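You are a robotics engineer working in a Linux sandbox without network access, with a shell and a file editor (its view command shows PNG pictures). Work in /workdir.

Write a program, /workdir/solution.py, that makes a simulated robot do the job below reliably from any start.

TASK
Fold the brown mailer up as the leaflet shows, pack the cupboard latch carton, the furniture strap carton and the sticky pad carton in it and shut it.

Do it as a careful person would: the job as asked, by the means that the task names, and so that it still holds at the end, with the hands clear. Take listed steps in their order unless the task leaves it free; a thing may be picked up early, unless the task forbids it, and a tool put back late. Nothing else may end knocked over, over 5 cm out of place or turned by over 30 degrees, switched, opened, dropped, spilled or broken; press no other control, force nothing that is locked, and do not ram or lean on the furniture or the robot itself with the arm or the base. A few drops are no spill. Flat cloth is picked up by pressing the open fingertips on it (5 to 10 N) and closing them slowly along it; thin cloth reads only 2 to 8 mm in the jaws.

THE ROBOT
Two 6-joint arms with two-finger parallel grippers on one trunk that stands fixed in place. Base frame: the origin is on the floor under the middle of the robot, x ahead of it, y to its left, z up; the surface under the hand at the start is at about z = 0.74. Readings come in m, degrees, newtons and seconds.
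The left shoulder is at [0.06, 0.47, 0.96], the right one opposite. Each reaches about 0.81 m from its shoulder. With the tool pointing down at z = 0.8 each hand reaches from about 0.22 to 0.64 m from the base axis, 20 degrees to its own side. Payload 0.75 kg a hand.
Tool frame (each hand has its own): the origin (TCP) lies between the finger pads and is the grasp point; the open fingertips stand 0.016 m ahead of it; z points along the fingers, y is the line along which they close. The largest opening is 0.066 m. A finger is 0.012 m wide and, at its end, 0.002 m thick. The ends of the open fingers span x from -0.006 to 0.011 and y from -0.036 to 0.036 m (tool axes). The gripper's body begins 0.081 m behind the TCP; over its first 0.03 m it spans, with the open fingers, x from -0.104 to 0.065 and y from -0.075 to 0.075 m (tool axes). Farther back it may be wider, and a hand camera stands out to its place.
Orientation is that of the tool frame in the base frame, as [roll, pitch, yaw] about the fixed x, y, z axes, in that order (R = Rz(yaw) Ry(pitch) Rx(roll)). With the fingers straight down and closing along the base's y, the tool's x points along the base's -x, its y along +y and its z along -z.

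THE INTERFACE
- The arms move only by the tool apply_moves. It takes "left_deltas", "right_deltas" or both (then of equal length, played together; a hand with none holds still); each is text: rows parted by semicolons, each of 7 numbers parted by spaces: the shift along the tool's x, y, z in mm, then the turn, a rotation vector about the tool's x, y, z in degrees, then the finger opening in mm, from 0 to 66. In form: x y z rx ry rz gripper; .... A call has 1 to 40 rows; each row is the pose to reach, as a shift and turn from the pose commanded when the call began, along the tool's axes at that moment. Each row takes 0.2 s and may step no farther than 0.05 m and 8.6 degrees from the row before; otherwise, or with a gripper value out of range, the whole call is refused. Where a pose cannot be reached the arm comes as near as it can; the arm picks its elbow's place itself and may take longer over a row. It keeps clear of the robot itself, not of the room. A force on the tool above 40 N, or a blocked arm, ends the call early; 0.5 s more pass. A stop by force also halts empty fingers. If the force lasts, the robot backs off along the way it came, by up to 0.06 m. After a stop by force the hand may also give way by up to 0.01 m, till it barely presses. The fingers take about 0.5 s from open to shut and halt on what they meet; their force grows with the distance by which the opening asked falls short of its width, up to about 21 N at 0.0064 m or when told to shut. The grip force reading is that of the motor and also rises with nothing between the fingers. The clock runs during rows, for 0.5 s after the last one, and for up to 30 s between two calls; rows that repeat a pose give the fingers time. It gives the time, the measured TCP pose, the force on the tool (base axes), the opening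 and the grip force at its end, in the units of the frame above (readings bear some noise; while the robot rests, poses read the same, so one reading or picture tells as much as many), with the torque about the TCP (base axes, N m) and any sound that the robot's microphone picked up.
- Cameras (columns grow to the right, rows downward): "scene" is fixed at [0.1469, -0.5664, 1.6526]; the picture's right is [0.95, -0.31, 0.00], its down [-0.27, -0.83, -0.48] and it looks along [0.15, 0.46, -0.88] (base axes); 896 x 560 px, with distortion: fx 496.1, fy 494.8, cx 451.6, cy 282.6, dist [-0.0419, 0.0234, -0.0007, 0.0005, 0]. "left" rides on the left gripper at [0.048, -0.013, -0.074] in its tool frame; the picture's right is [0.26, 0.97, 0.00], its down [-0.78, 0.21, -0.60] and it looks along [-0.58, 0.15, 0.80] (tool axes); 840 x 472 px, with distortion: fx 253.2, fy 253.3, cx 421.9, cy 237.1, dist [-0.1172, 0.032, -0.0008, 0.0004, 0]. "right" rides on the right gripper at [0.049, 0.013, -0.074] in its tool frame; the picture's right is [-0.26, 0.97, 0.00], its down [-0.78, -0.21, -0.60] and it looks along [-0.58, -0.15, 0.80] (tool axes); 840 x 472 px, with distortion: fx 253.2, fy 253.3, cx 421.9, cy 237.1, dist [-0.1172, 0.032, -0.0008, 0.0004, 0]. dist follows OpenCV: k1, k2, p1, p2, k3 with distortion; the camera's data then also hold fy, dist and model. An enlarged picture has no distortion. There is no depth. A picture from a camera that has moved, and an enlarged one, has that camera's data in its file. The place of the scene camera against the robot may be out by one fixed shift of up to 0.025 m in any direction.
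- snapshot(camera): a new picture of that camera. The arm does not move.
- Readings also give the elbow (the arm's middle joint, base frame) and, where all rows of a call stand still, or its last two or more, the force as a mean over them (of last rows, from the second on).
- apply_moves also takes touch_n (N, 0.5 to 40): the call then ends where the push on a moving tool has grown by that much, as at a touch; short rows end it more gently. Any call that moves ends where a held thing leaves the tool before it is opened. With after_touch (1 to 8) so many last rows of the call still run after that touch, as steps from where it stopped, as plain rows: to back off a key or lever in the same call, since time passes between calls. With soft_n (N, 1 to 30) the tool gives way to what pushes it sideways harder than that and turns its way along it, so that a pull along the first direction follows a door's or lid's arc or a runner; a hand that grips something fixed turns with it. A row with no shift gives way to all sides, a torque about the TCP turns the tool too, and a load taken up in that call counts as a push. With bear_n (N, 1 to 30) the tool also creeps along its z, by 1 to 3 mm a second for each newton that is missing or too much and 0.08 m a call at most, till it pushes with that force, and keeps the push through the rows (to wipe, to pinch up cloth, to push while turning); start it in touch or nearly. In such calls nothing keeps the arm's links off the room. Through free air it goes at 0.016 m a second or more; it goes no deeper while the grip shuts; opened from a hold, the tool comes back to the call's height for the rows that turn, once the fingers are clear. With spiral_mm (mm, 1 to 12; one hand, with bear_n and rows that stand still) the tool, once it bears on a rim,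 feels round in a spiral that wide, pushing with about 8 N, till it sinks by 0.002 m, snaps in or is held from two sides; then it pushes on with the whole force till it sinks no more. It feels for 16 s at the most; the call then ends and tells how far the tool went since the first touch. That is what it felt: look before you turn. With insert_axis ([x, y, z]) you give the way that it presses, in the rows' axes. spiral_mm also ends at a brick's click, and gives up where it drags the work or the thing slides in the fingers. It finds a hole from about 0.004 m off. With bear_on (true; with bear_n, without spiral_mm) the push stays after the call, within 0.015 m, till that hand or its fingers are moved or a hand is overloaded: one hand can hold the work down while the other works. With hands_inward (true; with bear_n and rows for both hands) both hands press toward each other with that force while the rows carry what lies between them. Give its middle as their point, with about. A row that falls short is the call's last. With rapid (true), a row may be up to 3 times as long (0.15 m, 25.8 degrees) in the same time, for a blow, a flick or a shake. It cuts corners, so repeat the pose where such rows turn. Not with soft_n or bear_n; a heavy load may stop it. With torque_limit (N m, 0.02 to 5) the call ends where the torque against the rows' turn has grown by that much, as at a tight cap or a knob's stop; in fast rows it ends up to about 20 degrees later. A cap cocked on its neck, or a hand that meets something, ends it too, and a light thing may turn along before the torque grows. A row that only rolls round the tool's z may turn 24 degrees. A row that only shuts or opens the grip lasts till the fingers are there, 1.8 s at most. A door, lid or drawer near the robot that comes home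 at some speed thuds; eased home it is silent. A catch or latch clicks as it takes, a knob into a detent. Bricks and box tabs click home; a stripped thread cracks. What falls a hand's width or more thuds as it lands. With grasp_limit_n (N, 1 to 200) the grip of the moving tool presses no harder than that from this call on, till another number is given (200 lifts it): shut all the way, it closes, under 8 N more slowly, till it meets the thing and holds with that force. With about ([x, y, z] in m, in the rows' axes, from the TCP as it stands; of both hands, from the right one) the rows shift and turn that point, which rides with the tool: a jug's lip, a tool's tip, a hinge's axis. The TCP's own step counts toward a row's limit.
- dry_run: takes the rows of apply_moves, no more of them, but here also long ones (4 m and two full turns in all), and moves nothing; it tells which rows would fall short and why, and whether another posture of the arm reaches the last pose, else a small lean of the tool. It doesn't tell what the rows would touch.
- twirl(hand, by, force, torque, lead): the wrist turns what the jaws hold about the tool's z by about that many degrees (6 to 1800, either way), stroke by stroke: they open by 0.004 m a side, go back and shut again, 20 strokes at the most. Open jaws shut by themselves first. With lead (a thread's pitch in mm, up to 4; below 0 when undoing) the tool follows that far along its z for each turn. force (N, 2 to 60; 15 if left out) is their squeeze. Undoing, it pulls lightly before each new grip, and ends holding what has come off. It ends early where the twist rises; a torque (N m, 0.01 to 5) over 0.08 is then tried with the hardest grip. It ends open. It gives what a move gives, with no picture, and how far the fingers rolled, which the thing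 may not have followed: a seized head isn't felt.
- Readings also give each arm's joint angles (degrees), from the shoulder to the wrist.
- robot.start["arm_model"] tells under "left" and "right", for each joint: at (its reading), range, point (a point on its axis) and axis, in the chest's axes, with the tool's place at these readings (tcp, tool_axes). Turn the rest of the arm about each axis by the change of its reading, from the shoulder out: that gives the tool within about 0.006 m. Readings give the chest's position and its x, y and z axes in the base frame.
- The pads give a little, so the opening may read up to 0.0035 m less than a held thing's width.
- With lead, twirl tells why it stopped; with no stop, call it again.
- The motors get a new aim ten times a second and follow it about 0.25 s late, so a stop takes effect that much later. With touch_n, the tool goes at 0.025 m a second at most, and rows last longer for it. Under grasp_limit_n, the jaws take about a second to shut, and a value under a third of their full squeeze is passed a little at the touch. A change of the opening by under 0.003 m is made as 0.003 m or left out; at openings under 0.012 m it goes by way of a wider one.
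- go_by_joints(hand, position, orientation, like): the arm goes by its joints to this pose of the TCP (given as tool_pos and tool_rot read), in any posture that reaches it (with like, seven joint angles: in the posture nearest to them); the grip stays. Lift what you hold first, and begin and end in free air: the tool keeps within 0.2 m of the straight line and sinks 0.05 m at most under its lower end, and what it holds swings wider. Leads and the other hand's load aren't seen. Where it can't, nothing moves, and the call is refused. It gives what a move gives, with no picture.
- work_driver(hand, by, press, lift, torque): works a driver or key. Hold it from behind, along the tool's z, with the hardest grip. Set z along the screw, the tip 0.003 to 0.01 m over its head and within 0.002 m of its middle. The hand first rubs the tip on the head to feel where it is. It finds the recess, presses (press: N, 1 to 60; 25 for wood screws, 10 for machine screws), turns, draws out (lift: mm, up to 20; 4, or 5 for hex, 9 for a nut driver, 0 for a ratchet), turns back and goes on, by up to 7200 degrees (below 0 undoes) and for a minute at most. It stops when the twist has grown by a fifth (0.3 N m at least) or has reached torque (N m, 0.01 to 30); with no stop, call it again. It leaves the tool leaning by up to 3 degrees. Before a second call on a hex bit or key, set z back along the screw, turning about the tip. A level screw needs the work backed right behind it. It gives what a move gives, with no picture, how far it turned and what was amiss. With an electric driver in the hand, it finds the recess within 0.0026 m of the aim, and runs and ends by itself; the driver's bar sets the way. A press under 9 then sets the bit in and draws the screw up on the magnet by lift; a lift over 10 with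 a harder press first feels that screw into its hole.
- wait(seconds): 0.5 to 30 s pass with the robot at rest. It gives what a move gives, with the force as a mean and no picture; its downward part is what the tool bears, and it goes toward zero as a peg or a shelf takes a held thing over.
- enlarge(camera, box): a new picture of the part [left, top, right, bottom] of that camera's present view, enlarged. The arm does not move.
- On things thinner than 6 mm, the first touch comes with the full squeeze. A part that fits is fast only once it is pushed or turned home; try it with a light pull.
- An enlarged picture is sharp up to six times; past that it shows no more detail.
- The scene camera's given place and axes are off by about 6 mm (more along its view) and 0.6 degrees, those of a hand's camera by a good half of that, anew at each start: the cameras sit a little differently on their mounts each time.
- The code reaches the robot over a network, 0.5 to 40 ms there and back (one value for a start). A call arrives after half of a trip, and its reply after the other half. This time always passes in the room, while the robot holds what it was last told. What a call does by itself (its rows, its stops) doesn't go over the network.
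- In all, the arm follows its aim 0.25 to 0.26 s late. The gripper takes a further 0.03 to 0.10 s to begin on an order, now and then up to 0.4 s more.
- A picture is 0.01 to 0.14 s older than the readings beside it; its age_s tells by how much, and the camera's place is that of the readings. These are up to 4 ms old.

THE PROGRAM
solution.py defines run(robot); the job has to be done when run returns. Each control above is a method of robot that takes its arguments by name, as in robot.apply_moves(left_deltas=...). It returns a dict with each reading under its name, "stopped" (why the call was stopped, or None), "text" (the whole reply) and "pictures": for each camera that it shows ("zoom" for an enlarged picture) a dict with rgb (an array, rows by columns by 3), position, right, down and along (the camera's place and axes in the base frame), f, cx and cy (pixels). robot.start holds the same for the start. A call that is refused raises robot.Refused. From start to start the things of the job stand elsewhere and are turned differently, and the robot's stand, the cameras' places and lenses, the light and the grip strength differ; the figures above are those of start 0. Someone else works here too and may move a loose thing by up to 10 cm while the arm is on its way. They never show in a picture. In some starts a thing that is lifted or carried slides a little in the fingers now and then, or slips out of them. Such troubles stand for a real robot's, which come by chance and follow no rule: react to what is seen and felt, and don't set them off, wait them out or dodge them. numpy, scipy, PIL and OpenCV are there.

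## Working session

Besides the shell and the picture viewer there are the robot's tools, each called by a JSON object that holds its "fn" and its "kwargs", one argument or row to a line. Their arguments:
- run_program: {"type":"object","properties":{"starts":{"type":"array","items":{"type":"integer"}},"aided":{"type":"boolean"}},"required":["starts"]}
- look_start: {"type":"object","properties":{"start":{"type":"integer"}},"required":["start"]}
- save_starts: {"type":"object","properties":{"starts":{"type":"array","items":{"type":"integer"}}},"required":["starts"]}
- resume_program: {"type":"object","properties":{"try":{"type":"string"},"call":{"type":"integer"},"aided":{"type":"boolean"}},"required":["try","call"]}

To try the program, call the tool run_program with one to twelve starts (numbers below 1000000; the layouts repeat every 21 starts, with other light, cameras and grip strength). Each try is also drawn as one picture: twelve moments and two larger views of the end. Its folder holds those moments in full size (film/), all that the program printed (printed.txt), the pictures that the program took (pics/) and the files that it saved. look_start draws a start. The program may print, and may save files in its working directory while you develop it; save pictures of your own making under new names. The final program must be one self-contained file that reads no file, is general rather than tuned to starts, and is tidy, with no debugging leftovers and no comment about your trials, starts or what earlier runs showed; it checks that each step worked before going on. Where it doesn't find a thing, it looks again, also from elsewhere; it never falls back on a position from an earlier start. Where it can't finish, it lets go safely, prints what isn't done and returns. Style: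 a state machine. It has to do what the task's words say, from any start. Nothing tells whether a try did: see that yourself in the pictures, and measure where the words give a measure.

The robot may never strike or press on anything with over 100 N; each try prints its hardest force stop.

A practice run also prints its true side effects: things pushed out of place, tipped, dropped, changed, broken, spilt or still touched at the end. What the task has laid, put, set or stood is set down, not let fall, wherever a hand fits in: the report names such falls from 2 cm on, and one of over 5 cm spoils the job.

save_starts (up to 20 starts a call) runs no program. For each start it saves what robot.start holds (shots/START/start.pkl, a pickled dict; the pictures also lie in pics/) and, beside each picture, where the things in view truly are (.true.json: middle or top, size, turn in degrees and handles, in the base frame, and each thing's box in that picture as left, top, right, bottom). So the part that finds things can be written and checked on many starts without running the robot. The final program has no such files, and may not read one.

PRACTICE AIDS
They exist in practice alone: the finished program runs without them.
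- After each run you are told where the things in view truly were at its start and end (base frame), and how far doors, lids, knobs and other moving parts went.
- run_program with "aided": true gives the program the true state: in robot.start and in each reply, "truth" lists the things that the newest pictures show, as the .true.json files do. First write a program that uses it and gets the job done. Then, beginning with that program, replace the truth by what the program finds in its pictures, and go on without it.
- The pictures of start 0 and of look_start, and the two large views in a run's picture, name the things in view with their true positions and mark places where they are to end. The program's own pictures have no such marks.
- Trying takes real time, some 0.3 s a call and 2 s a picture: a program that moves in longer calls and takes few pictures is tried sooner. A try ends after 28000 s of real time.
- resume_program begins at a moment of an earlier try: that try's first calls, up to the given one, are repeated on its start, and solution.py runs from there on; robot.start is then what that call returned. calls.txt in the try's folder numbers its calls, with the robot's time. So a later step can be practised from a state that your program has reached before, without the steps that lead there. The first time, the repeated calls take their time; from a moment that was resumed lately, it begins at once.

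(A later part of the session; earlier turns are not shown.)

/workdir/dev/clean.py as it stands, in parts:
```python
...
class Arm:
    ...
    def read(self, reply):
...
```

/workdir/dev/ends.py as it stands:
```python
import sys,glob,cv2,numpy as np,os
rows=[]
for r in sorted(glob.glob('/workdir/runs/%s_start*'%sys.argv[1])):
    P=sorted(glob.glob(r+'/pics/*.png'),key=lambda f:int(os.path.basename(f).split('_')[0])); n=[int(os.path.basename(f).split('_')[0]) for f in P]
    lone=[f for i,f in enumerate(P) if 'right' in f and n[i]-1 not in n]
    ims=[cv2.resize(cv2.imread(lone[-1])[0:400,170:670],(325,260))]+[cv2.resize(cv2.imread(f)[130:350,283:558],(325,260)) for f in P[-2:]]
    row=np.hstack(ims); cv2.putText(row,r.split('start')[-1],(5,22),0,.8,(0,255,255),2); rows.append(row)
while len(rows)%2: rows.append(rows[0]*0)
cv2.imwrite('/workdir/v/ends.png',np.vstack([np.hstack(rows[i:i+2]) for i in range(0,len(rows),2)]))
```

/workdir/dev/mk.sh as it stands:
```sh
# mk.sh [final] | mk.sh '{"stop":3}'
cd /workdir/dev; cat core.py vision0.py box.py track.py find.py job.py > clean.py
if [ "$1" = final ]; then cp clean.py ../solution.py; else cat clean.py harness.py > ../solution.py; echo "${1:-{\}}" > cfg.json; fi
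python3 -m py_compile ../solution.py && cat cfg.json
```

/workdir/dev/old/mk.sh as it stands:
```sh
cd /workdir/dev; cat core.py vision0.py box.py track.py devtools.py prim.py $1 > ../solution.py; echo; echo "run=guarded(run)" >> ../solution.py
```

View /workdir/v/ends.png

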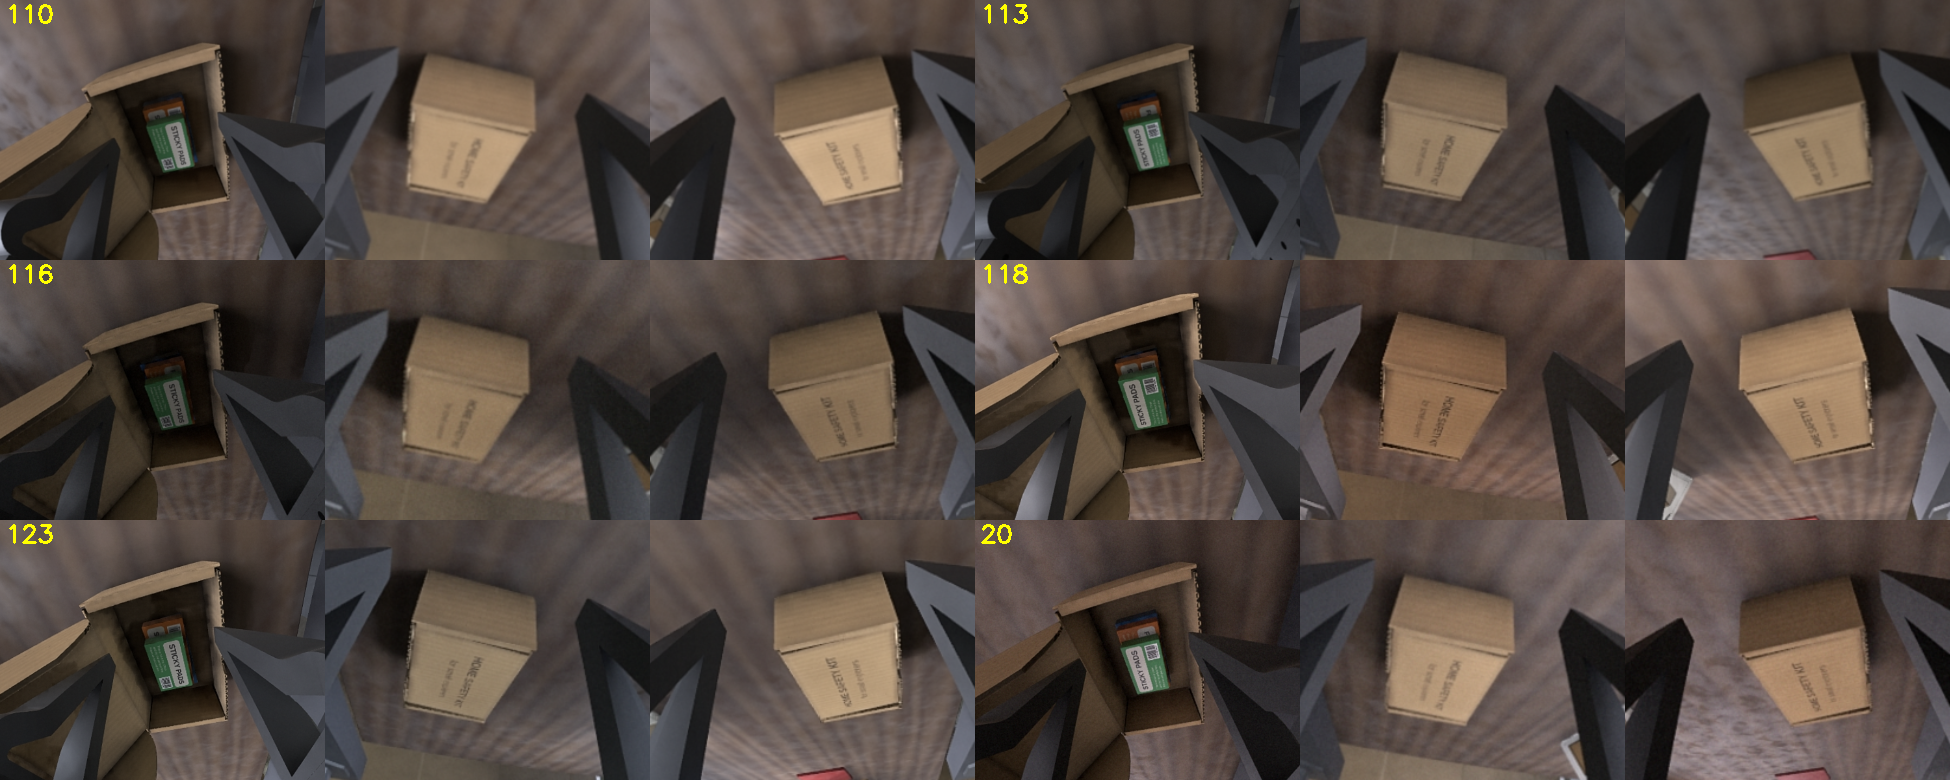

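{"fn": "run_program", "kwargs": {
  "starts": [210,213,219,229,226,222]
}}

```text
start 210: the program ran to its end; ended at 1109 s after 688 calls; force stops 0; side effects: none; picture: runs/072_start210/film.png
truly, at the start (base frame, m): brown mailer middle [0.301, -0.075, 0.741], turned -75.0 degrees; cupboard latch carton middle [0.304, 0.376, 0.748], turned 76.0 degrees; brown mailer inside top [0.305, -0.074, 0.743], turned -75.0 degrees; furniture strap carton middle [0.282, -0.457, 0.748], turned 139.0 degrees; sticky pad carton middle [0.483, -0.263, 0.748], turned 124.0 degrees; brown mailer left back ear middle [0.359, 0.059, 0.741], turned to 0.0 degrees (shut 90.0, open 0.0); brown mailer left outer wall middle [0.269, 0.048, 0.741], turned to -0.0 degrees (shut 90.0, open 0.0); brown mailer left wall top middle [0.259, 0.085, 0.741], turned to 0.0 degrees (shut 90.0, open 0.0); brown mailer left lid wing middle [0.448, 0.075, 0.741], turned to 0.0 degrees (shut 90.0, open 0.0); brown mailer left inner wall middle [0.249, 0.121, 0.741], turned to 0.0 degrees (shut 90.0, open 0.0); brown mailer right inner wall middle [0.354, -0.272, 0.741], turned to 0.0 degrees (shut 90.0, open 0.0); brown mailer back wall middle [0.39, -0.052, 0.741], turned to -0.0 degrees (shut 90.0, open 0.0); brown mailer right wall top middle [0.344, -0.236, 0.741], turned to 0.0 degrees (shut 90.0, open 0.0); brown mailer lid middle [0.476, -0.029, 0.741], turned to -0.0 degrees (shut 90.0, open 0.0); brown mailer left front ear middle [0.185, 0.013, 0.741], turned to -0.0 degrees (shut 90.0, open 0.0); brown mailer right outer wall middle [0.334, -0.199, 0.741], turned to -0.0 degrees (shut 90.0, open 0.0)
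truly, at the end (base frame, m): brown mailer right wall top middle [0.343, -0.094, 0.81], turned to 93.0 degrees (shut 90.0, open 0.0); brown mailer left wall top middle [0.346, 0.087, 0.81], turned to 93.0 degrees (shut 90.0, open 0.0); brown mailer right outer wall middle [0.343, -0.097, 0.776], turned to 89.6 degrees (shut 90.0, open 0.0); brown mailer left outer wall middle [0.346, 0.09, 0.776], turned to 89.6 degrees (shut 90.0, open 0.0); brown mailer right lid wing middle [0.345, -0.086, 0.783], turned to 89.6 degrees (shut 90.0, open 0.0); brown mailer right inner wall middle [0.343, -0.09, 0.776], turned to 86.4 degrees (shut 90.0, open 0.0); brown mailer left lid wing middle [0.347, 0.079, 0.783], turned to 89.6 degrees (shut 90.0, open 0.0); brown mailer left inner wall middle [0.346, 0.083, 0.776], turned to 86.4 degrees (shut 90.0, open 0.0); brown mailer lid middle [0.345, -0.003, 0.808], turned to 91.3 degrees (shut 90.0, open 0.0); brown mailer front wall middle [0.288, -0.003, 0.776], turned to 89.4 degrees (shut 90.0, open 0.0); brown mailer back wall middle [0.4, -0.004, 0.776], turned to 91.0 degrees (shut 90.0, open 0.0)
truly, parts that move: brown mailer left back ear turns from 90 (shut) to 0 (open) degrees: 0 at the start, -62.9 to 172 on the way, 89.5 at the end; brown mailer left outer wall turns from 90 (shut) to 0 (open) degrees: -0 at the start, -0.1 to 90.4 on the way, 89.6 at the end; brown mailer left wall top turns from 90 (shut) to 0 (open) degrees: 0 at the start, -0.1 to 100.4 on the way, 93 at the end; brown mailer left lid wing turns from 90 (shut) to 0 (open) degrees: 0 at the start, -4.6 to 172 on the way, 89.6 at the end; brown mailer left inner wall turns from 90 (shut) to 0 (open) degrees: 0 at the start, 0 to 111 on the way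, 86.4 at the end; brown mailer right inner wall turns from 90 (shut) to 0 (open) degrees: 0 at the start, 0 to 111.6 on the way, 86.4 at the end; brown mailer back wall turns from 90 (shut) to 0 (open) degrees: -0 at the start, -0 to 144.5 on the way, 91 at the end; brown mailer right wall top turns from 90 (shut) to 0 (open) degrees: 0 at the start, -1.5 to 98.5 on the way, 93 at the end
fold the left side: the tabs of the left side have not clicked
pack the furniture strap carton: a move ended early: stopped in row 7 (right hand): the held thing left the tool; the commanded pose is now the measured one
letting go: the right hand does not hold the furniture strap carton
the mailer is folded, packed and shut

start 213: the program ran to its end; ended at 1113 s after 700 calls; force stops 0; side effects: none; picture: runs/072_start213/film.png
truly, at the start (base frame, m): brown mailer middle [0.341, -0.025, 0.741], turned -116.0 degrees; cupboard latch carton middle [0.358, 0.362, 0.748], turned 123.0 degrees; brown mailer inside top [0.345, -0.027, 0.743], turned -116.0 degrees; furniture strap carton middle [0.34, -0.331, 0.748], turned -56.0 degrees; sticky pad carton middle [0.497, -0.289, 0.748], turned -96.0 degrees; brown mailer right lid wing middle [0.455, -0.201, 0.741], turned to 0.0 degrees (shut 90.0, open 0.0); brown mailer right back ear middle [0.371, -0.168, 0.741], turned to 0.0 degrees (shut 90.0, open 0.0); brown mailer left front ear middle [0.312, 0.118, 0.741], turned to -0.0 degrees (shut 90.0, open 0.0); brown mailer left outer wall middle [0.398, 0.09, 0.741], turned to -0.0 degrees (shut 90.0, open 0.0); brown mailer right inner wall middle [0.251, -0.207, 0.741], turned to 0.0 degrees (shut 90.0, open 0.0); brown mailer right wall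 top middle [0.268, -0.174, 0.741], turned to 0.0 degrees (shut 90.0, open 0.0); brown mailer left wall top middle [0.415, 0.124, 0.741], turned to 0.0 degrees (shut 90.0, open 0.0); brown mailer right outer wall middle [0.284, -0.14, 0.741], turned to -0.0 degrees (shut 90.0, open 0.0); brown mailer left inner wall middle [0.431, 0.157, 0.741], turned to 0.0 degrees (shut 90.0, open 0.0); brown mailer lid middle [0.503, -0.105, 0.741], turned to -0.0 degrees (shut 90.0, open 0.0); brown mailer front wall middle [0.26, 0.015, 0.741], turned to 0.0 degrees (shut 90.0, open 0.0)
truly, at the end (base frame, m): brown mailer right wall top middle [0.34, -0.093, 0.811], turned to 89.0 degrees (shut 90.0, open 0.0); brown mailer left wall top middle [0.339, 0.087, 0.811], turned to 88.7 degrees (shut 90.0, open 0.0); brown mailer right outer wall middle [0.34, -0.097, 0.776], turned to 89.6 degrees (shut 90.0, open 0.0); brown mailer right front ear middle [0.308, -0.093, 0.775], turned to 89.5 degrees (shut 90.0, open 0.0); brown mailer left outer wall middle [0.339, 0.09, 0.776], turned to 89.6 degrees (shut 90.0, open 0.0); brown mailer right lid wing middle [0.341, -0.085, 0.783], turned to 90.0 degrees (shut 90.0, open 0.0); brown mailer right inner wall middle [0.34, -0.089, 0.777], turned to 90.4 degrees (shut 90.0, open 0.0); brown mailer left lid wing middle [0.34, 0.079, 0.783], turned to 90.1 degrees (shut 90.0, open 0.0); brown mailer left inner wall middle [0.339, 0.083, 0.777], turned to 90.7 degrees (shut 90.0, open 0.0); brown mailer lid middle [0.34, -0.003, 0.808], turned to 91.3 degrees (shut 90.0, open 0.0); brown mailer tuck flap middle [0.285, -0.003, 0.775], turned to 88.4 degrees (shut 90.0, open 0.0); brown mailer front wall middle [0.282, -0.003, 0.776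], turned to 89.3 degrees (shut 90.0, open 0.0); brown mailer back wall middle [0.395, -0.003, 0.776], turned to 91.1 degrees (shut 90.0, open 0.0)
truly, parts that move: brown mailer right lid wing turns from 90 (shut) to 0 (open) degrees: 0 at the start, 0 to 172 on the way, 90 at the end; brown mailer right back ear turns from 90 (shut) to 0 (open) degrees: 0 at the start, -13.9 to 172 on the way, 89.5 at the end; brown mailer left front ear turns from 90 (shut) to 0 (open) degrees: -0 at the start, -52.4 to 172 on the way, 89.5 at the end; brown mailer left outer wall turns from 90 (shut) to 0 (open) degrees: -0 at the start, -0.9 to 90.8 on the way, 89.6 at the end; brown mailer right inner wall turns from 90 (shut) to 0 (open) degrees: 0 at the start, 0 to 110.8 on the way, 90.4 at the end; brown mailer right wall top turns from 90 (shut) to 0 (open) degrees: 0 at the start, -0.2 to 100.4 on the way, 89 at the end; brown mailer left wall top turns from 90 (shut) to 0 (open) degrees: 0 at the start, -0.8 to 98.9 on the way, 88.7 at the end; brown mailer right outer wall turns from 90 (shut) to 0 (open) degrees: -0 at the start, -3.7 to 90.4 on the way, 89.6 at the end
fold the left side: the left outer wall stands at -1 degrees
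the mailer is folded, packed and shut

start 219: the program ran to its end; ended at 1020 s after 643 calls; force stops 0; side effects: none; picture: runs/072_start219/film.png
truly, at the start (base frame, m): brown mailer middle [0.309, 0.018, 0.741], turned -72.0 degrees; cupboard latch carton middle [0.358, 0.319, 0.748], turned 143.0 degrees; brown mailer inside top [0.313, 0.019, 0.743], turned -72.0 degrees; furniture strap carton middle [0.246, -0.34, 0.748], turned -119.0 degrees; sticky pad carton middle [0.618, -0.249, 0.748], turned 5.0 degrees; brown mailer right wall top middle [0.362, -0.139, 0.741], turned to 0.0 degrees (shut 90.0, open 0.0); brown mailer right outer wall middle [0.35, -0.103, 0.741], turned to -0.0 degrees (shut 90.0, open 0.0); brown mailer right inner wall middle [0.373, -0.175, 0.741], turned to 0.0 degrees (shut 90.0, open 0.0); brown mailer right front ear middle [0.26, -0.12, 0.741], turned to -0.0 degrees (shut 90.0, open 0.0); brown mailer left back ear middle [0.358, 0.156, 0.741], turned to 0.0 degrees (shut 90.0, open 0.0); brown mailer right back ear middle [0.431, -0.063, 0.741], turned to 0.0 degrees (shut 90.0, open 0.0); brown mailer left outer wall middle [0.268, 0.139, 0.741], turned to -0.0 degrees (shut 90.0, open 0.0); brown mailer left wall top middle [0.256, 0.175, 0.741], turned to 0.0 degrees (shut 90.0, open 0.0); brown mailer front wall middle [0.223, -0.011, 0.741], turned to 0.0 degrees (shut 90.0, open 0.0); brown mailer left inner wall middle [0.245, 0.211, 0.741], turned to 0.0 degrees (shut 90.0, open 0.0); brown mailer back wall middle [0.395, 0.047, 0.741], turned to -0.0 degrees (shut 90.0, open 0.0)
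truly, at the end (base frame, m): brown mailer right wall top middle [0.345, -0.096, 0.81], turned to 91.7 degrees (shut 90.0, open 0.0); brown mailer left wall top middle [0.347, 0.085, 0.81], turned to 93.7 degrees (shut 90.0, open 0.0); brown mailer right outer wall middle [0.345, -0.099, 0.776], turned to 89.6 degrees (shut 90.0, open 0.0); brown mailer left outer wall middle [0.347, 0.088, 0.776], turned to 89.6 degrees (shut 90.0, open 0.0); brown mailer right lid wing middle [0.347, -0.088, 0.783], turned to 89.5 degrees (shut 90.0, open 0.0); brown mailer right inner wall middle [0.345, -0.092, 0.776], turned to 87.7 degrees (shut 90.0, open 0.0); brown mailer left lid wing middle [0.349, 0.077, 0.783], turned to 89.5 degrees (shut 90.0, open 0.0); brown mailer left inner wall middle [0.347, 0.081, 0.776], turned to 85.7 degrees (shut 90.0, open 0.0); brown mailer lid middle [0.346, -0.006, 0.808], turned to 91.3 degrees (shut 90.0, open 0.0); brown mailer front wall middle [0.289, -0.005, 0.776], turned to 89.3 degrees (shut 90.0, open 0.0); brown mailer back wall middle [0.402, -0.006, 0.776], turned to 91.1 degrees (shut 90.0, open 0.0)
truly, parts that move: brown mailer right wall top turns from 90 (shut) to 0 (open) degrees: 0 at the start, -0.2 to 97.3 on the way, 91.7 at the end; brown mailer right outer wall turns from 90 (shut) to 0 (open) degrees: -0 at the start, -6.5 to 90.5 on the way, 89.6 at the end; brown mailer right inner wall turns from 90 (shut) to 0 (open) degrees: 0 at the start, 0 to 111 on the way, 87.7 at the end; brown mailer right front ear turns from 90 (shut) to 0 (open) degrees: -0 at the start, -15.8 to 172 on the way, 89.5 at the end; brown mailer left back ear turns from 90 (shut) to 0 (open) degrees: 0 at the start, -61.9 to 172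 on the way, 89.5 at the end; brown mailer right back ear turns from 90 (shut) to 0 (open) degrees: 0 at the start, -12.1 to 172 on the way, 89.5 at the end; brown mailer left outer wall turns from 90 (shut) to 0 (open) degrees: -0 at the start, -0 to 90.4 on the way, 89.6 at the end; brown mailer left wall top turns from 90 (shut) to 0 (open) degrees: 0 at the start, -0.3 to 100.2 on the way, 93.7 at the end
the mailer is folded, packed and shut

start 229: the program ran to its end; ended at 1015 s after 622 calls; force stops 0; side effects: none; picture: runs/072_start229/film.png
truly, at the start (base frame, m): brown mailer middle [0.328, -0.094, 0.741], turned -60.0 degrees; cupboard latch carton middle [0.313, 0.348, 0.748], turned -120.0 degrees; brown mailer inside top [0.331, -0.092, 0.743], turned -60.0 degrees; furniture strap carton middle [0.281, -0.349, 0.748], turned 91.0 degrees; sticky pad carton middle [0.399, -0.396, 0.748], turned -14.0 degrees; brown mailer left outer wall middle [0.264, 0.017, 0.741], turned to -0.0 degrees (shut 90.0, open 0.0); brown mailer left wall top middle [0.245, 0.05, 0.741], turned to 0.0 degrees (shut 90.0, open 0.0); brown mailer left back ear middle [0.348, 0.05, 0.741], turned to 0.0 degrees (shut 90.0, open 0.0); brown mailer left front ear middle [0.193, -0.039, 0.741], turned to -0.0 degrees (shut 90.0, open 0.0); brown mailer left inner wall middle [0.227, 0.082, 0.741], turned to 0.0 degrees (shut 90.0, open 0.0); brown mailer back wall middle [0.407, -0.049, 0.741], turned to -0.0 degrees (shut 90.0, open 0.0); brown mailer front wall middle [0.249, -0.139, 0.741], turned to 0.0 degrees (shut 90.0, open 0.0); brown mailer left lid wing middle [0.431, 0.088, 0.741], turned to 0.0 degrees (shut 90.0, open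 0.0); brown mailer lid middle [0.484, -0.005, 0.741], turned to -0.0 degrees (shut 90.0, open 0.0); brown mailer right inner wall middle [0.428, -0.271, 0.741], turned to 0.0 degrees (shut 90.0, open 0.0); brown mailer right wall top middle [0.41, -0.239, 0.741], turned to 0.0 degrees (shut 90.0, open 0.0)
truly, at the end (base frame, m): brown mailer right wall top middle [0.334, -0.09, 0.81], turned to 93.1 degrees (shut 90.0, open 0.0); brown mailer left wall top middle [0.331, 0.09, 0.81], turned to 93.2 degrees (shut 90.0, open 0.0); brown mailer left outer wall middle [0.331, 0.094, 0.776], turned to 89.6 degrees (shut 90.0, open 0.0); brown mailer right outer wall middle [0.334, -0.093, 0.776], turned to 89.6 degrees (shut 90.0, open 0.0); brown mailer left lid wing middle [0.333, 0.082, 0.783], turned to 89.8 degrees (shut 90.0, open 0.0); brown mailer right lid wing middle [0.335, -0.082, 0.783], turned to 90.1 degrees (shut 90.0, open 0.0); brown mailer right inner wall middle [0.334, -0.086, 0.776], turned to 86.3 degrees (shut 90.0, open 0.0); brown mailer left inner wall middle [0.331, 0.087, 0.776], turned to 86.2 degrees (shut 90.0, open 0.0); brown mailer lid middle [0.333, 0.0, 0.808], turned to 91.4 degrees (shut 90.0, open 0.0); brown mailer front wall middle [0.276, -0.001, 0.776], turned to 89.4 degrees (shut 90.0, open 0.0); brown mailer back wall middle [0.388, 0.001, 0.776], turned to 91.0 degrees (shut 90.0, open 0.0)
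truly, parts that move: brown mailer left outer wall turns from 90 (shut) to 0 (open) degrees: -0 at the start, -0 to 90.4 on the way, 89.6 at the end; brown mailer left wall top turns from 90 (shut) to 0 (open) degrees: 0 at the start, -0.6 to 100.5 on the way, 93.2 at the end; brown mailer left back ear turns from 90 (shut) to 0 (open) degrees: 0 at the start, -62.3 to 172 on the way, 89.5 at the end; brown mailer left front ear turns from 90 (shut) to 0 (open) degrees: -0 at the start, -52.6 to 172 on the way, 89.5 at the end; brown mailer left inner wall turns from 90 (shut) to 0 (open) degrees: 0 at the start, -0.2 to 110.2 on the way, 86.2 at the end; brown mailer back wall turns from 90 (shut) to 0 (open) degrees: -0 at the start, -0 to 144.2 on the way, 91 at the end; brown mailer front wall turns from 90 (shut) to 0 (open) degrees: 0 at the start, 0 to 146.5 on the way, 89.4 at the end; brown mailer left lid wing turns from 90 (shut) to 0 (open) degrees: 0 at the start, -4.8 to 172 on the way, 89.8 at the end
the mailer is folded, packed and shut

start 226: the program ran to its end; ended at 745 s after 474 calls; force stops 0; side effects: none; picture: runs/072_start226/film.png
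truly, at the start (base frame, m): brown mailer middle [0.314, -0.088, 0.741], turned -116.0 degrees; cupboard latch carton middle [0.433, 0.357, 0.748], turned 84.0 degrees; brown mailer inside top [0.318, -0.09, 0.743], turned -116.0 degrees; furniture strap carton middle [0.442, -0.423, 0.748], turned -180.0 degrees; sticky pad carton middle [0.514, -0.292, 0.75], turned -17.0 degrees; brown mailer left wall top middle [0.386, 0.061, 0.741], turned to 0.0 degrees (shut 90.0, open 0.0); brown mailer left outer wall middle [0.37, 0.027, 0.741], turned to -0.0 degrees (shut 90.0, open 0.0); brown mailer left front ear middle [0.283, 0.054, 0.741], turned to -0.0 degrees (shut 90.0, open 0.0); brown mailer left inner wall middle [0.402, 0.095, 0.741], turned to 0.0 degrees (shut 90.0, open 0.0); brown mailer right back ear middle [0.345, -0.231, 0.741], turned to 0.0 degrees (shut 90.0, open 0.0); brown mailer right lid wing middle [0.43, -0.264, 0.741], turned to 0.0 degrees (shut 90.0, open 0.0); brown mailer left back ear middle [0.445, -0.024, 0.741], turned to 0.0 degrees (shut 90.0, open 0.0); brown mailer right wall top middle [0.242, -0.238, 0.741], turned to 0.0 degrees (shut 90.0, open 0.0); brown mailer right inner wall middle [0.226, -0.271, 0.741], turned to 0.0 degrees (shut 90.0, open 0.0); brown mailer right outer wall middle [0.258, -0.204, 0.741], turned to -0.0 degrees (shut 90.0, open 0.0); brown mailer front wall middle [0.232, -0.049, 0.741], turned to 0.0 degrees (shut 90.0, open 0.0)
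truly, at the end (base frame, m): brown mailer middle [0.384, 0.014, 0.741], turned -101.0 degrees; cupboard latch carton middle [0.427, 0.359, 0.748], turned 0.0 degrees; brown mailer inside top [0.388, 0.013, 0.743], turned -101.0 degrees; furniture strap carton middle [0.442, -0.423, 0.748], turned -180.0 degrees; sticky pad carton middle [0.353, -0.359, 0.748], turned 0.0 degrees; brown mailer right lid wing middle [0.457, -0.11, 0.859], turned to -0.0 degrees (shut 90.0, open 0.0); brown mailer right wall top middle [0.357, -0.119, 0.799], turned to 49.1 degrees (shut 90.0, open 0.0); brown mailer right inner wall middle [0.364, -0.087, 0.813], turned to 60.2 degrees (shut 90.0, open 0.0); brown mailer left inner wall middle [0.424, 0.213, 0.742], turned to 0.1 degrees (shut 90.0, open 0.0); brown mailer left wall top middle [0.417, 0.177, 0.742], turned to 0.1 degrees (shut 90.0, open 0.0); brown mailer right back ear middle [0.408, -0.084, 0.781], turned to 85.9 degrees (shut 90.0, open 0.0); brown mailer right outer wall middle [0.361, -0.099, 0.769], turned to 51.3 degrees (shut 90.0, open 0.0); brown mailer left lid wing middle [0.5, 0.1, 0.859], turned to -1.0 degrees (shut 90.0, open 0.0); brown mailer left front ear middle [0.363, 0.109, 0.779], turned to 91.0 degrees (shut 90.0, open 0.0); brown mailer left outer wall middle [0.409, 0.14, 0.742], turned to 0.1 degrees (shut 90.0, open 0.0); brown mailer left back ear middle [0.448, 0.103, 0.78], turned to 66.6 degrees (shut 90.0, open 0.0)
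truly, parts that move: brown mailer left wall top turns from 90 (shut) to 0 (open) degrees: 0 at the start, -0.1 to 0.1 on the way, 0.1 at the end; brown mailer left outer wall turns from 90 (shut) to 0 (open) degrees: -0 at the start, -0 to 9.5 on the way, 0.1 at the end; brown mailer left front ear turns from 90 (shut) to 0 (open) degrees: -0 at the start, -51.8 to 172 on the way, 91 at the end; brown mailer left inner wall turns from 90 (shut) to 0 (open) degrees: 0 at the start, 0 to 0.1 on the way, 0.1 at the end; brown mailer right back ear turns from 90 (shut) to 0 (open) degrees: 0 at the start, -11.5 to 172 on the way, 85.9 at the end; brown mailer right lid wing turns from 90 (shut) to 0 (open) degrees: 0 at the start, 0 to 0 on the way, -0 at the end; brown mailer left back ear turns from 90 (shut) to 0 (open) degrees: 0 at the start, -62.3 to 172 on the way, 66.6 at the end; brown mailer right wall top turns from 90 (shut) to 0 (open) degrees: 0 at the start, -0.2 to 99.8 on the way, 49.1 at the end
fold the right side: the tabs of the right side have not clicked
fold the right side: the back wall stands at 78 degrees
fold the right side: the back wall stands at 79 degrees
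fold the right side: the back wall stands at 79 degrees
fold the right side: the back wall stands at 77 degrees
not done: fold the right side; fold the left side; fold the tuck flap; fold the left wing; fold the right wing; pack the cupboard latch carton; pack the furniture strap carton; pack the sticky pad carton; shut the lid

start 222: the program ran to its end; ended at 1223 s after 747 calls; force stops 0; side effects: none; picture: runs/072_start222/film.png
truly, at the start (base frame, m): brown mailer middle [0.324, -0.059, 0.742], turned -61.0 degrees; cupboard latch carton middle [0.29, 0.308, 0.748], turned 138.0 degrees; brown mailer inside top [0.328, -0.057, 0.743], turned -61.0 degrees; furniture strap carton middle [0.458, -0.244, 0.751], turned -105.0 degrees; sticky pad carton middle [0.317, -0.347, 0.748], turned -7.0 degrees; brown mailer left back ear middle [0.345, 0.086, 0.741], turned to 0.0 degrees (shut 90.0, open 0.0); brown mailer back wall middle [0.403, -0.014, 0.741], turned to 0.0 degrees (shut 90.0, open 0.0); brown mailer left outer wall middle [0.261, 0.053, 0.742], turned to -0.0 degrees (shut 90.0, open 0.0); brown mailer left lid wing middle [0.428, 0.124, 0.741], turned to 0.0 degrees (shut 90.0, open 0.0); brown mailer left wall top middle [0.242, 0.086, 0.741], turned to 0.0 degrees (shut 90.0, open 0.0); brown mailer lid middle [0.481, 0.03, 0.741], turned to -0.0 degrees (shut 90.0, open 0.0); brown mailer left inner wall middle [0.224, 0.118, 0.741], turned to 0.0 degrees (shut 90.0, open 0.0); brown mailer left front ear middle [0.189, -0.003, 0.742], turned to -0.0 degrees (shut 90.0, open 0.0); brown mailer right inner wall middle [0.424, -0.235, 0.741], turned to 0.0 degrees (shut 90.0, open 0.0); brown mailer right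 front ear middle [0.303, -0.203, 0.742], turned to -0.0 degrees (shut 90.0, open 0.0); brown mailer front wall middle [0.245, -0.103, 0.742], turned to -0.0 degrees (shut 90.0, open 0.0)
truly, at the end (base frame, m): brown mailer right wall top middle [0.345, -0.094, 0.81], turned to 92.5 degrees (shut 90.0, open 0.0); brown mailer left wall top middle [0.344, 0.086, 0.81], turned to 92.5 degrees (shut 90.0, open 0.0); brown mailer right outer wall middle [0.345, -0.097, 0.776], turned to 89.6 degrees (shut 90.0, open 0.0); brown mailer left outer wall middle [0.344, 0.09, 0.776], turned to 89.6 degrees (shut 90.0, open 0.0); brown mailer right lid wing middle [0.347, -0.086, 0.783], turned to 89.1 degrees (shut 90.0, open 0.0); brown mailer right inner wall middle [0.345, -0.09, 0.776], turned to 86.9 degrees (shut 90.0, open 0.0); brown mailer left lid wing middle [0.346, 0.078, 0.783], turned to 89.9 degrees (shut 90.0, open 0.0); brown mailer left inner wall middle [0.344, 0.083, 0.776], turned to 86.9 degrees (shut 90.0, open 0.0); brown mailer lid middle [0.345, -0.004, 0.808], turned to 91.4 degrees (shut 90.0, open 0.0); brown mailer front wall middle [0.288, -0.004, 0.776], turned to 89.4 degrees (shut 90.0, open 0.0); brown mailer back wall middle [0.4, -0.003, 0.776], turned to 90.9 degrees (shut 90.0, open 0.0)
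truly, parts that move: brown mailer left back ear turns from 90 (shut) to 0 (open) degrees: 0 at the start, -61.5 to 172 on the way, 89.5 at the end; brown mailer back wall turns from 90 (shut) to 0 (open) degrees: 0 at the start, 0 to 143.6 on the way, 90.9 at the end; brown mailer left outer wall turns from 90 (shut) to 0 (open) degrees: -0 at the start, -0 to 90.9 on the way, 89.6 at the end; brown mailer left lid wing turns from 90 (shut) to 0 (open) degrees: 0 at the start, -7.6 to 172 on the way, 89.9 at the end; brown mailer left wall top turns from 90 (shut) to 0 (open) degrees: 0 at the start, -0.6 to 98.8 on the way, 92.5 at the end; brown mailer lid turns from 90 (shut) to 0 (open) degrees: -0 at the start, -80.2 to 91.5 on the way, 91.4 at the end; brown mailer left inner wall turns from 90 (shut) to 0 (open) degrees: 0 at the start, -0.6 to 98.8 on the way, 86.9 at the end; brown mailer left front ear turns from 90 (shut) to 0 (open) degrees: -0 at the start, -52.4 to 172 on the way, 89.5 at the end
fold the back wall: the left back ear did not come up
fold the back wall: the back wall stands at 112 degrees
fold the left side: the left outer wall stands at 3 degrees
shut the lid: the tuck flap stands at 63 degrees
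shut the lid: the tuck flap stands at 62 degrees
the mailer is folded, packed and shut
```

```bash
cd /workdir/dev && cp ../solution.py /workdir/dev/final_v1.py && python3 ends.py 072; cat /workdir/runs/072_start226/printed.txt | head; ls /workdir/runs/072_start226/pics | grep png | tail -48 | tr '\n' ' '
```

```text
fold the right side: the tabs of the right side have not clicked
fold the right side: the back wall stands at 78 degrees
fold the right side: the back wall stands at 79 degrees
fold the right side: the back wall stands at 79 degrees
fold the right side: the back wall stands at 77 degrees
not done: fold the right side; fold the left side; fold the tuck flap; fold the left wing; fold the right wing; pack the cupboard latch carton; pack the furniture strap carton; pack the sticky pad carton; shut the lid
279_left.png 280_right.png 285_left.png 286_right.png 303_left.png 304_right.png 305_left.png 306_right.png 310_left.png 311_right.png 316_left.png 317_right.png 334_left.png 335_right.png 338_left.png 339_right.png 351_left.png 352_right.png 360_left.png 361_right.png 365_left.png 366_right.png 380_right.png 386_right.png 423_left.png 424_right.png 427_left.png 428_right.png 440_left.png 441_right.png 449_left.png 450_right.png 453_left.png 454_right.png 466_left.png 467_right.png 475_left.png 476_right.png 480_left.png 481_right.png 491_left.png 492_right.png 500_left.png 501_right.png 505_left.png 506_right.png 515_left.png 516_right.png 
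```

View /workdir/v/ends.png

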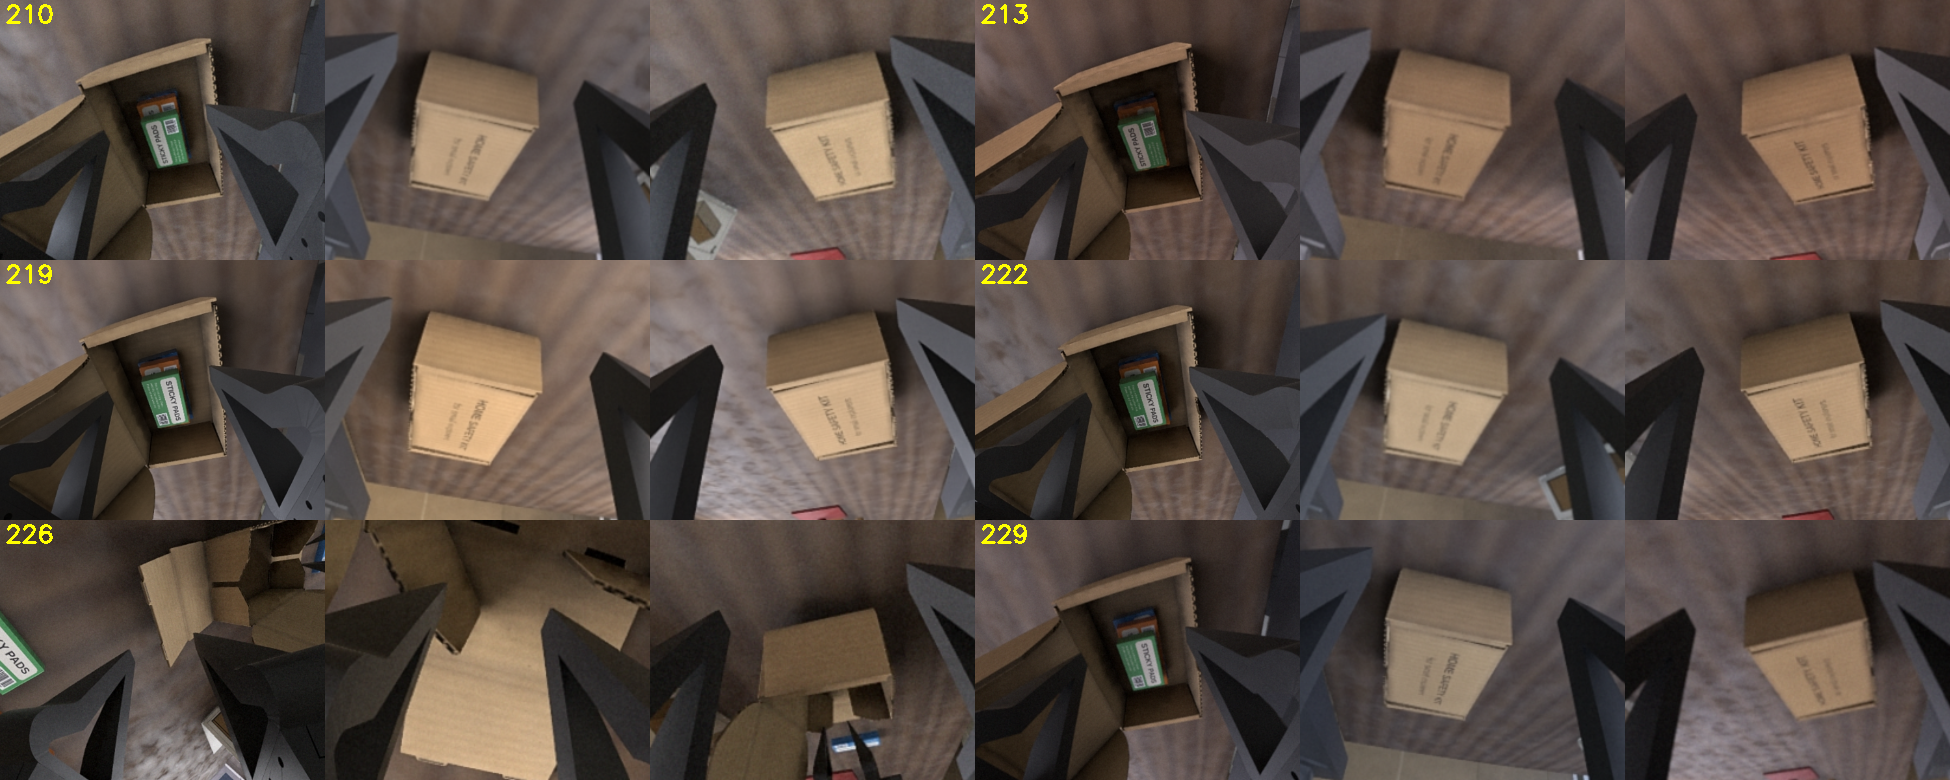

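```bash
cd /workdir/runs/072_start226/pics && python3 - <<'EOF'
import cv2,numpy as np
ims=[]
for n in ('351_left','365_left','423_left','427_left','440_left','453_left'):
    im=cv2.imread(n+'.png')[0:400,140:700].copy(); cv2.putText(im,n,(5,22),0,.7,(0,255,255),2); ims.append(im)
cv2.imwrite('/workdir/v/b.png',np.vstack([np.hstack(ims[:3]),np.hstack(ims[3:])]))
EOF
```

```text
(no output)
```

View /workdir/v/b.png

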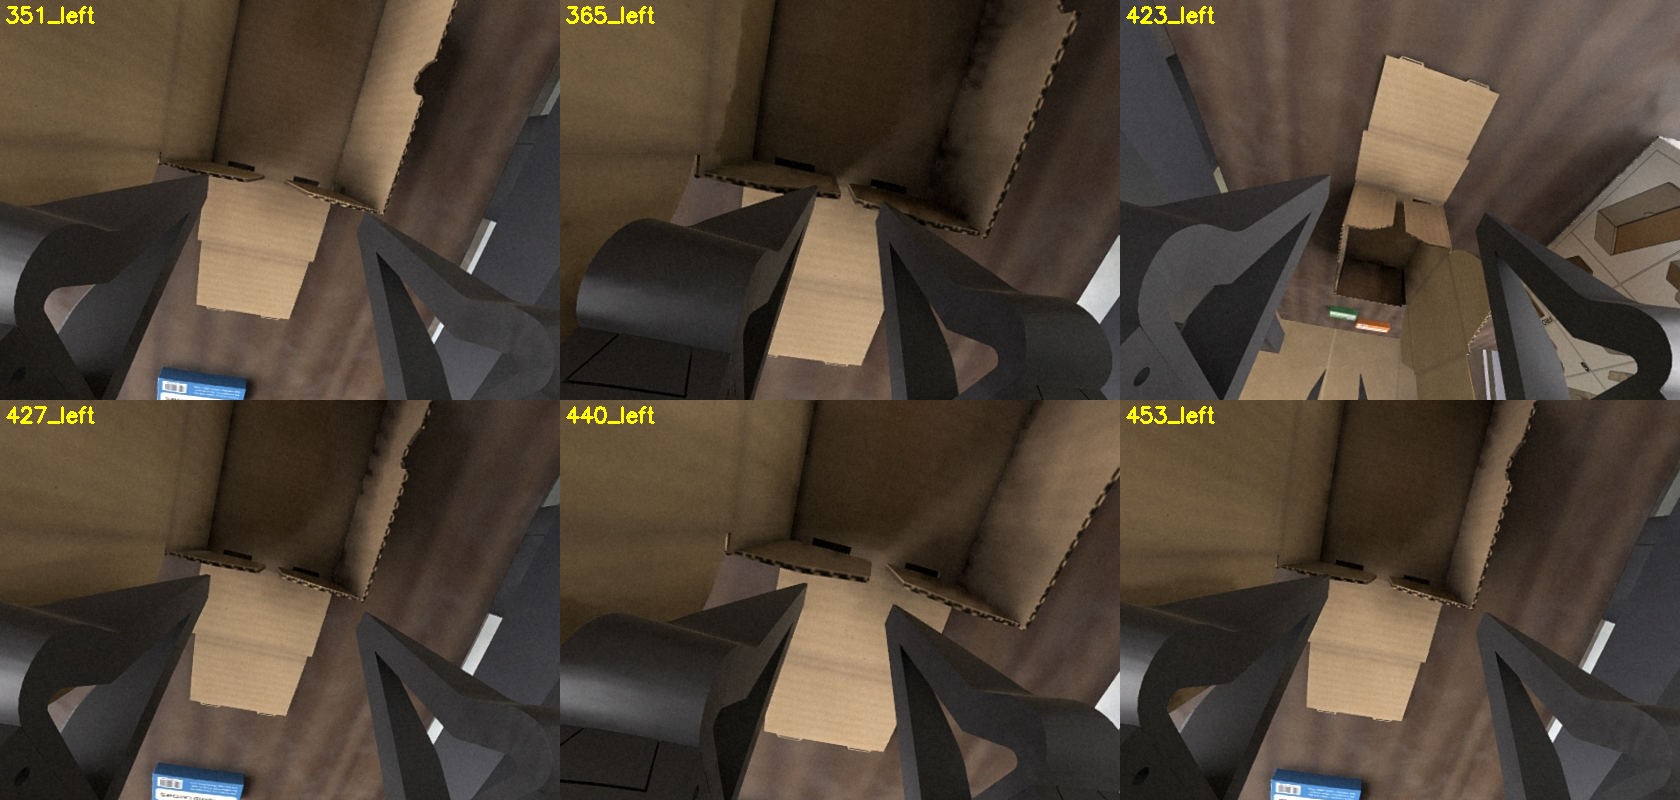

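```bash
cd /workdir/dev && python3 - <<'EOF'
import glob,re
for r in sorted(glob.glob('/workdir/runs/0[67][079]_start*')):
    if r.split('/')[-1][:3] not in ('067','069','070'): continue
    L=open(r+'/trace.txt').read().split('\n'); out=[]
    for i,l in enumerate(L):
        if 'LOOK hold_ears:15' in l:
            seq=[]
            for m in L[i-6:i]:
                g=re.search(r'^\s*(press_ears:1\d|bear_down).*err \[([^\]]*)\].* w([\d.]+)',m)
                if g and float(g[3])>5: e=[float(x) for x in g[2].split()]; seq.append('%+.0f/%+.0f'%(e[1],e[2]))
            print(r[-11:],' '.join(seq),re.search(r'fw=\S+ bw=\S+',l)[0] if 'bw=' in l else '')
EOF
```

```text
067_start21 -0/+0 -2/+1 -0/+1 -0/+1 -0/+1 fw=90(91) bw=84(86)
067_start23 +2/+0 -2/+1 -3/+2 -3/+1 fw=88(89) bw=83(87)
067_start26 +0/-2 +1/+0 +3/+2 +2/+1 +2/+1 fw=88(88) bw=84(86)
/067_start3 +1/+4 -2/+1 -6/+2 -6/+2 -6/+2 fw=87(88) bw=84(86)
/067_start9 +1/+0 -1/-0 -1/+1 -1/+1 fw=86(87) bw=84(86)
069_start37 -1/-1 +0/+0 -1/+2 -1/+2 fw=85(86) bw=84(85)
069_start43 -2/+0 +0/+1 -3/+2 -3/+1 -3/+1 fw=87(87) bw=84(87)
069_start46 +2/-1 +1/-0 +1/+2 +1/+1 +2/+1 fw=85(86) bw=84(86)
069_start49 -2/-0 +0/+0 +2/+2 +0/+1 +1/+1 fw=86(87) bw=84(88)
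069_start56 +0/+0 +3/-0 +2/+1 +1/+1 +2/+1 fw=88(88) bw=84(87)
070_start44 -0/+1 -0/+0 +1/+1 +1/+1 fw=89(89) bw=84(86)
070_start48 -2/+1 +0/-0 +0/+1 +0/+1 fw=87(87) bw=84(86)
070_start52 +0/-1 +5/-1 +5/-4 +5/-5 +5/-5 fw=92(92) bw=73(73)
070_start52 -1/-3 -0/+1 +1/+2 +1/+1 +2/+1 fw=89(90) bw=83(84)
070_start54 -1/+1 +0/+0 +1/+1 +1/+0 fw=89(89) bw=84(87)
070_start54 +1/-2 +0/-0 +1/+1 +1/+1 +1/+0 fw=89(89) bw=83(87)
070_start57 -1/-0 +2/-0 +2/+1 +1/+1 +1/+1 fw=89(89) bw=84(86)
070_start57 +0/-1 -1/+0 +0/+1 +0/+1 +0/+0 fw=90(90) bw=84(87)
070_start59 -1/+3 +2/-1 +3/+1 +3/+0 +3/+0 fw=88(88) bw=81(87)
```

```bash
cd /workdir/runs && for s in 071_start110 072_start213 072_start222; do ls $s/pics | grep png | python3 -c "
import sys; P=[l.strip() for l in sys.stdin]; n={int(p.split('_')[0]):p for p in P}
print([k for k,p in sorted(n.items()) if 'left' in p and k+1 not in n and k>330][:8])"; done
```

```text
[464, 471, 541, 548, 653, 674]
[459, 464, 506, 514, 629, 640, 663]
[492, 497, 525, 630, 653]
```

```bash
cd /workdir/dev && sh mk.sh '{"tries":3,"stop":8}' && sed -n 120,155p harness.py
```

```text
{"tries":3,"stop":8}
class Un(pickle.Unpickler):
    def persistent_load(s, k): return s.robot if k == 'robot' else globals()[k]


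def run(robot):
    robot = Counted(robot); J = JOB[0] = Job(robot); t0 = time.time()
    if CFG['resume']:
        def ld(f): u = Un(open(f, 'rb')); u.robot = robot; return u.load()
        import glob
        d = min((ld(f) for g in CFG['resume'].split() for f in glob.glob('/workdir/runs/%s*.pkl' % g)), key=lambda d: sum(abs(A.joints - d['motion'].arms[k].joints).max() for k, A in J.motion.arms.items())); robot.n = d.pop('n')
        m = d.pop('motion'); d.pop('arms'), d.pop('left'), d.pop('right')
        for k, A in J.motion.arms.items():
            if abs(A.joints - m.arms[k].joints).max() > .3: print('MISMATCH', A.joints - m.arms[k].joints)
            A.__dict__.update(m.arms[k].__dict__)
        J.motion.push, J.motion.clicks = m.push, m.clicks
        d['rounds'] = [(b, [(J.motion.arms[s[0].name], *s[1:]) for s in own]) for b, own in d['rounds']]
        d.pop('failures', 0); J.__dict__.update(d); J.failed.clear()
        exec(CFG.get('fix', ''))
    Job.TRIES = CFG.get('tries', Job.TRIES); _step = J.step
    def step():
        name = J.to_do[0]; k = list(J.states).index(name)
        f = 'ck%02d_%d.pkl' % (k, robot.n); Pk(open(f, 'wb')).dump({a: v for a, v in J.__dict__.items() if a not in ('states', 'step', 'robot', 'recover')} | dict(n=robot.n))
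        tr('== %s  %s t%.0f real%.0f' % (name, f, robot.t, time.time() - t0))
        if CFG['stop'] is not None and k >= CFG['stop']: raise SystemExit
        _step()
    _rec = J.recover
    def recover():
        tr('!! ', sys.exc_info()[1])
        if J.box: film(J, 'trouble', size=800)
        _rec()
    J.step, J.recover = step, recover
    try: J.run()
    except SystemExit: print('stopped before', J.to_do[0])
    except Exception as e:
        print('FAILED', repr(e)[:200], [(t.name, t.lineno) for t in traceback.extract_tb(e.__traceback__)][1:]); tr(traceback.format_exc())
    tr('== end t%.0f real%.0f' % (robot.t, time.time() - t0))
```

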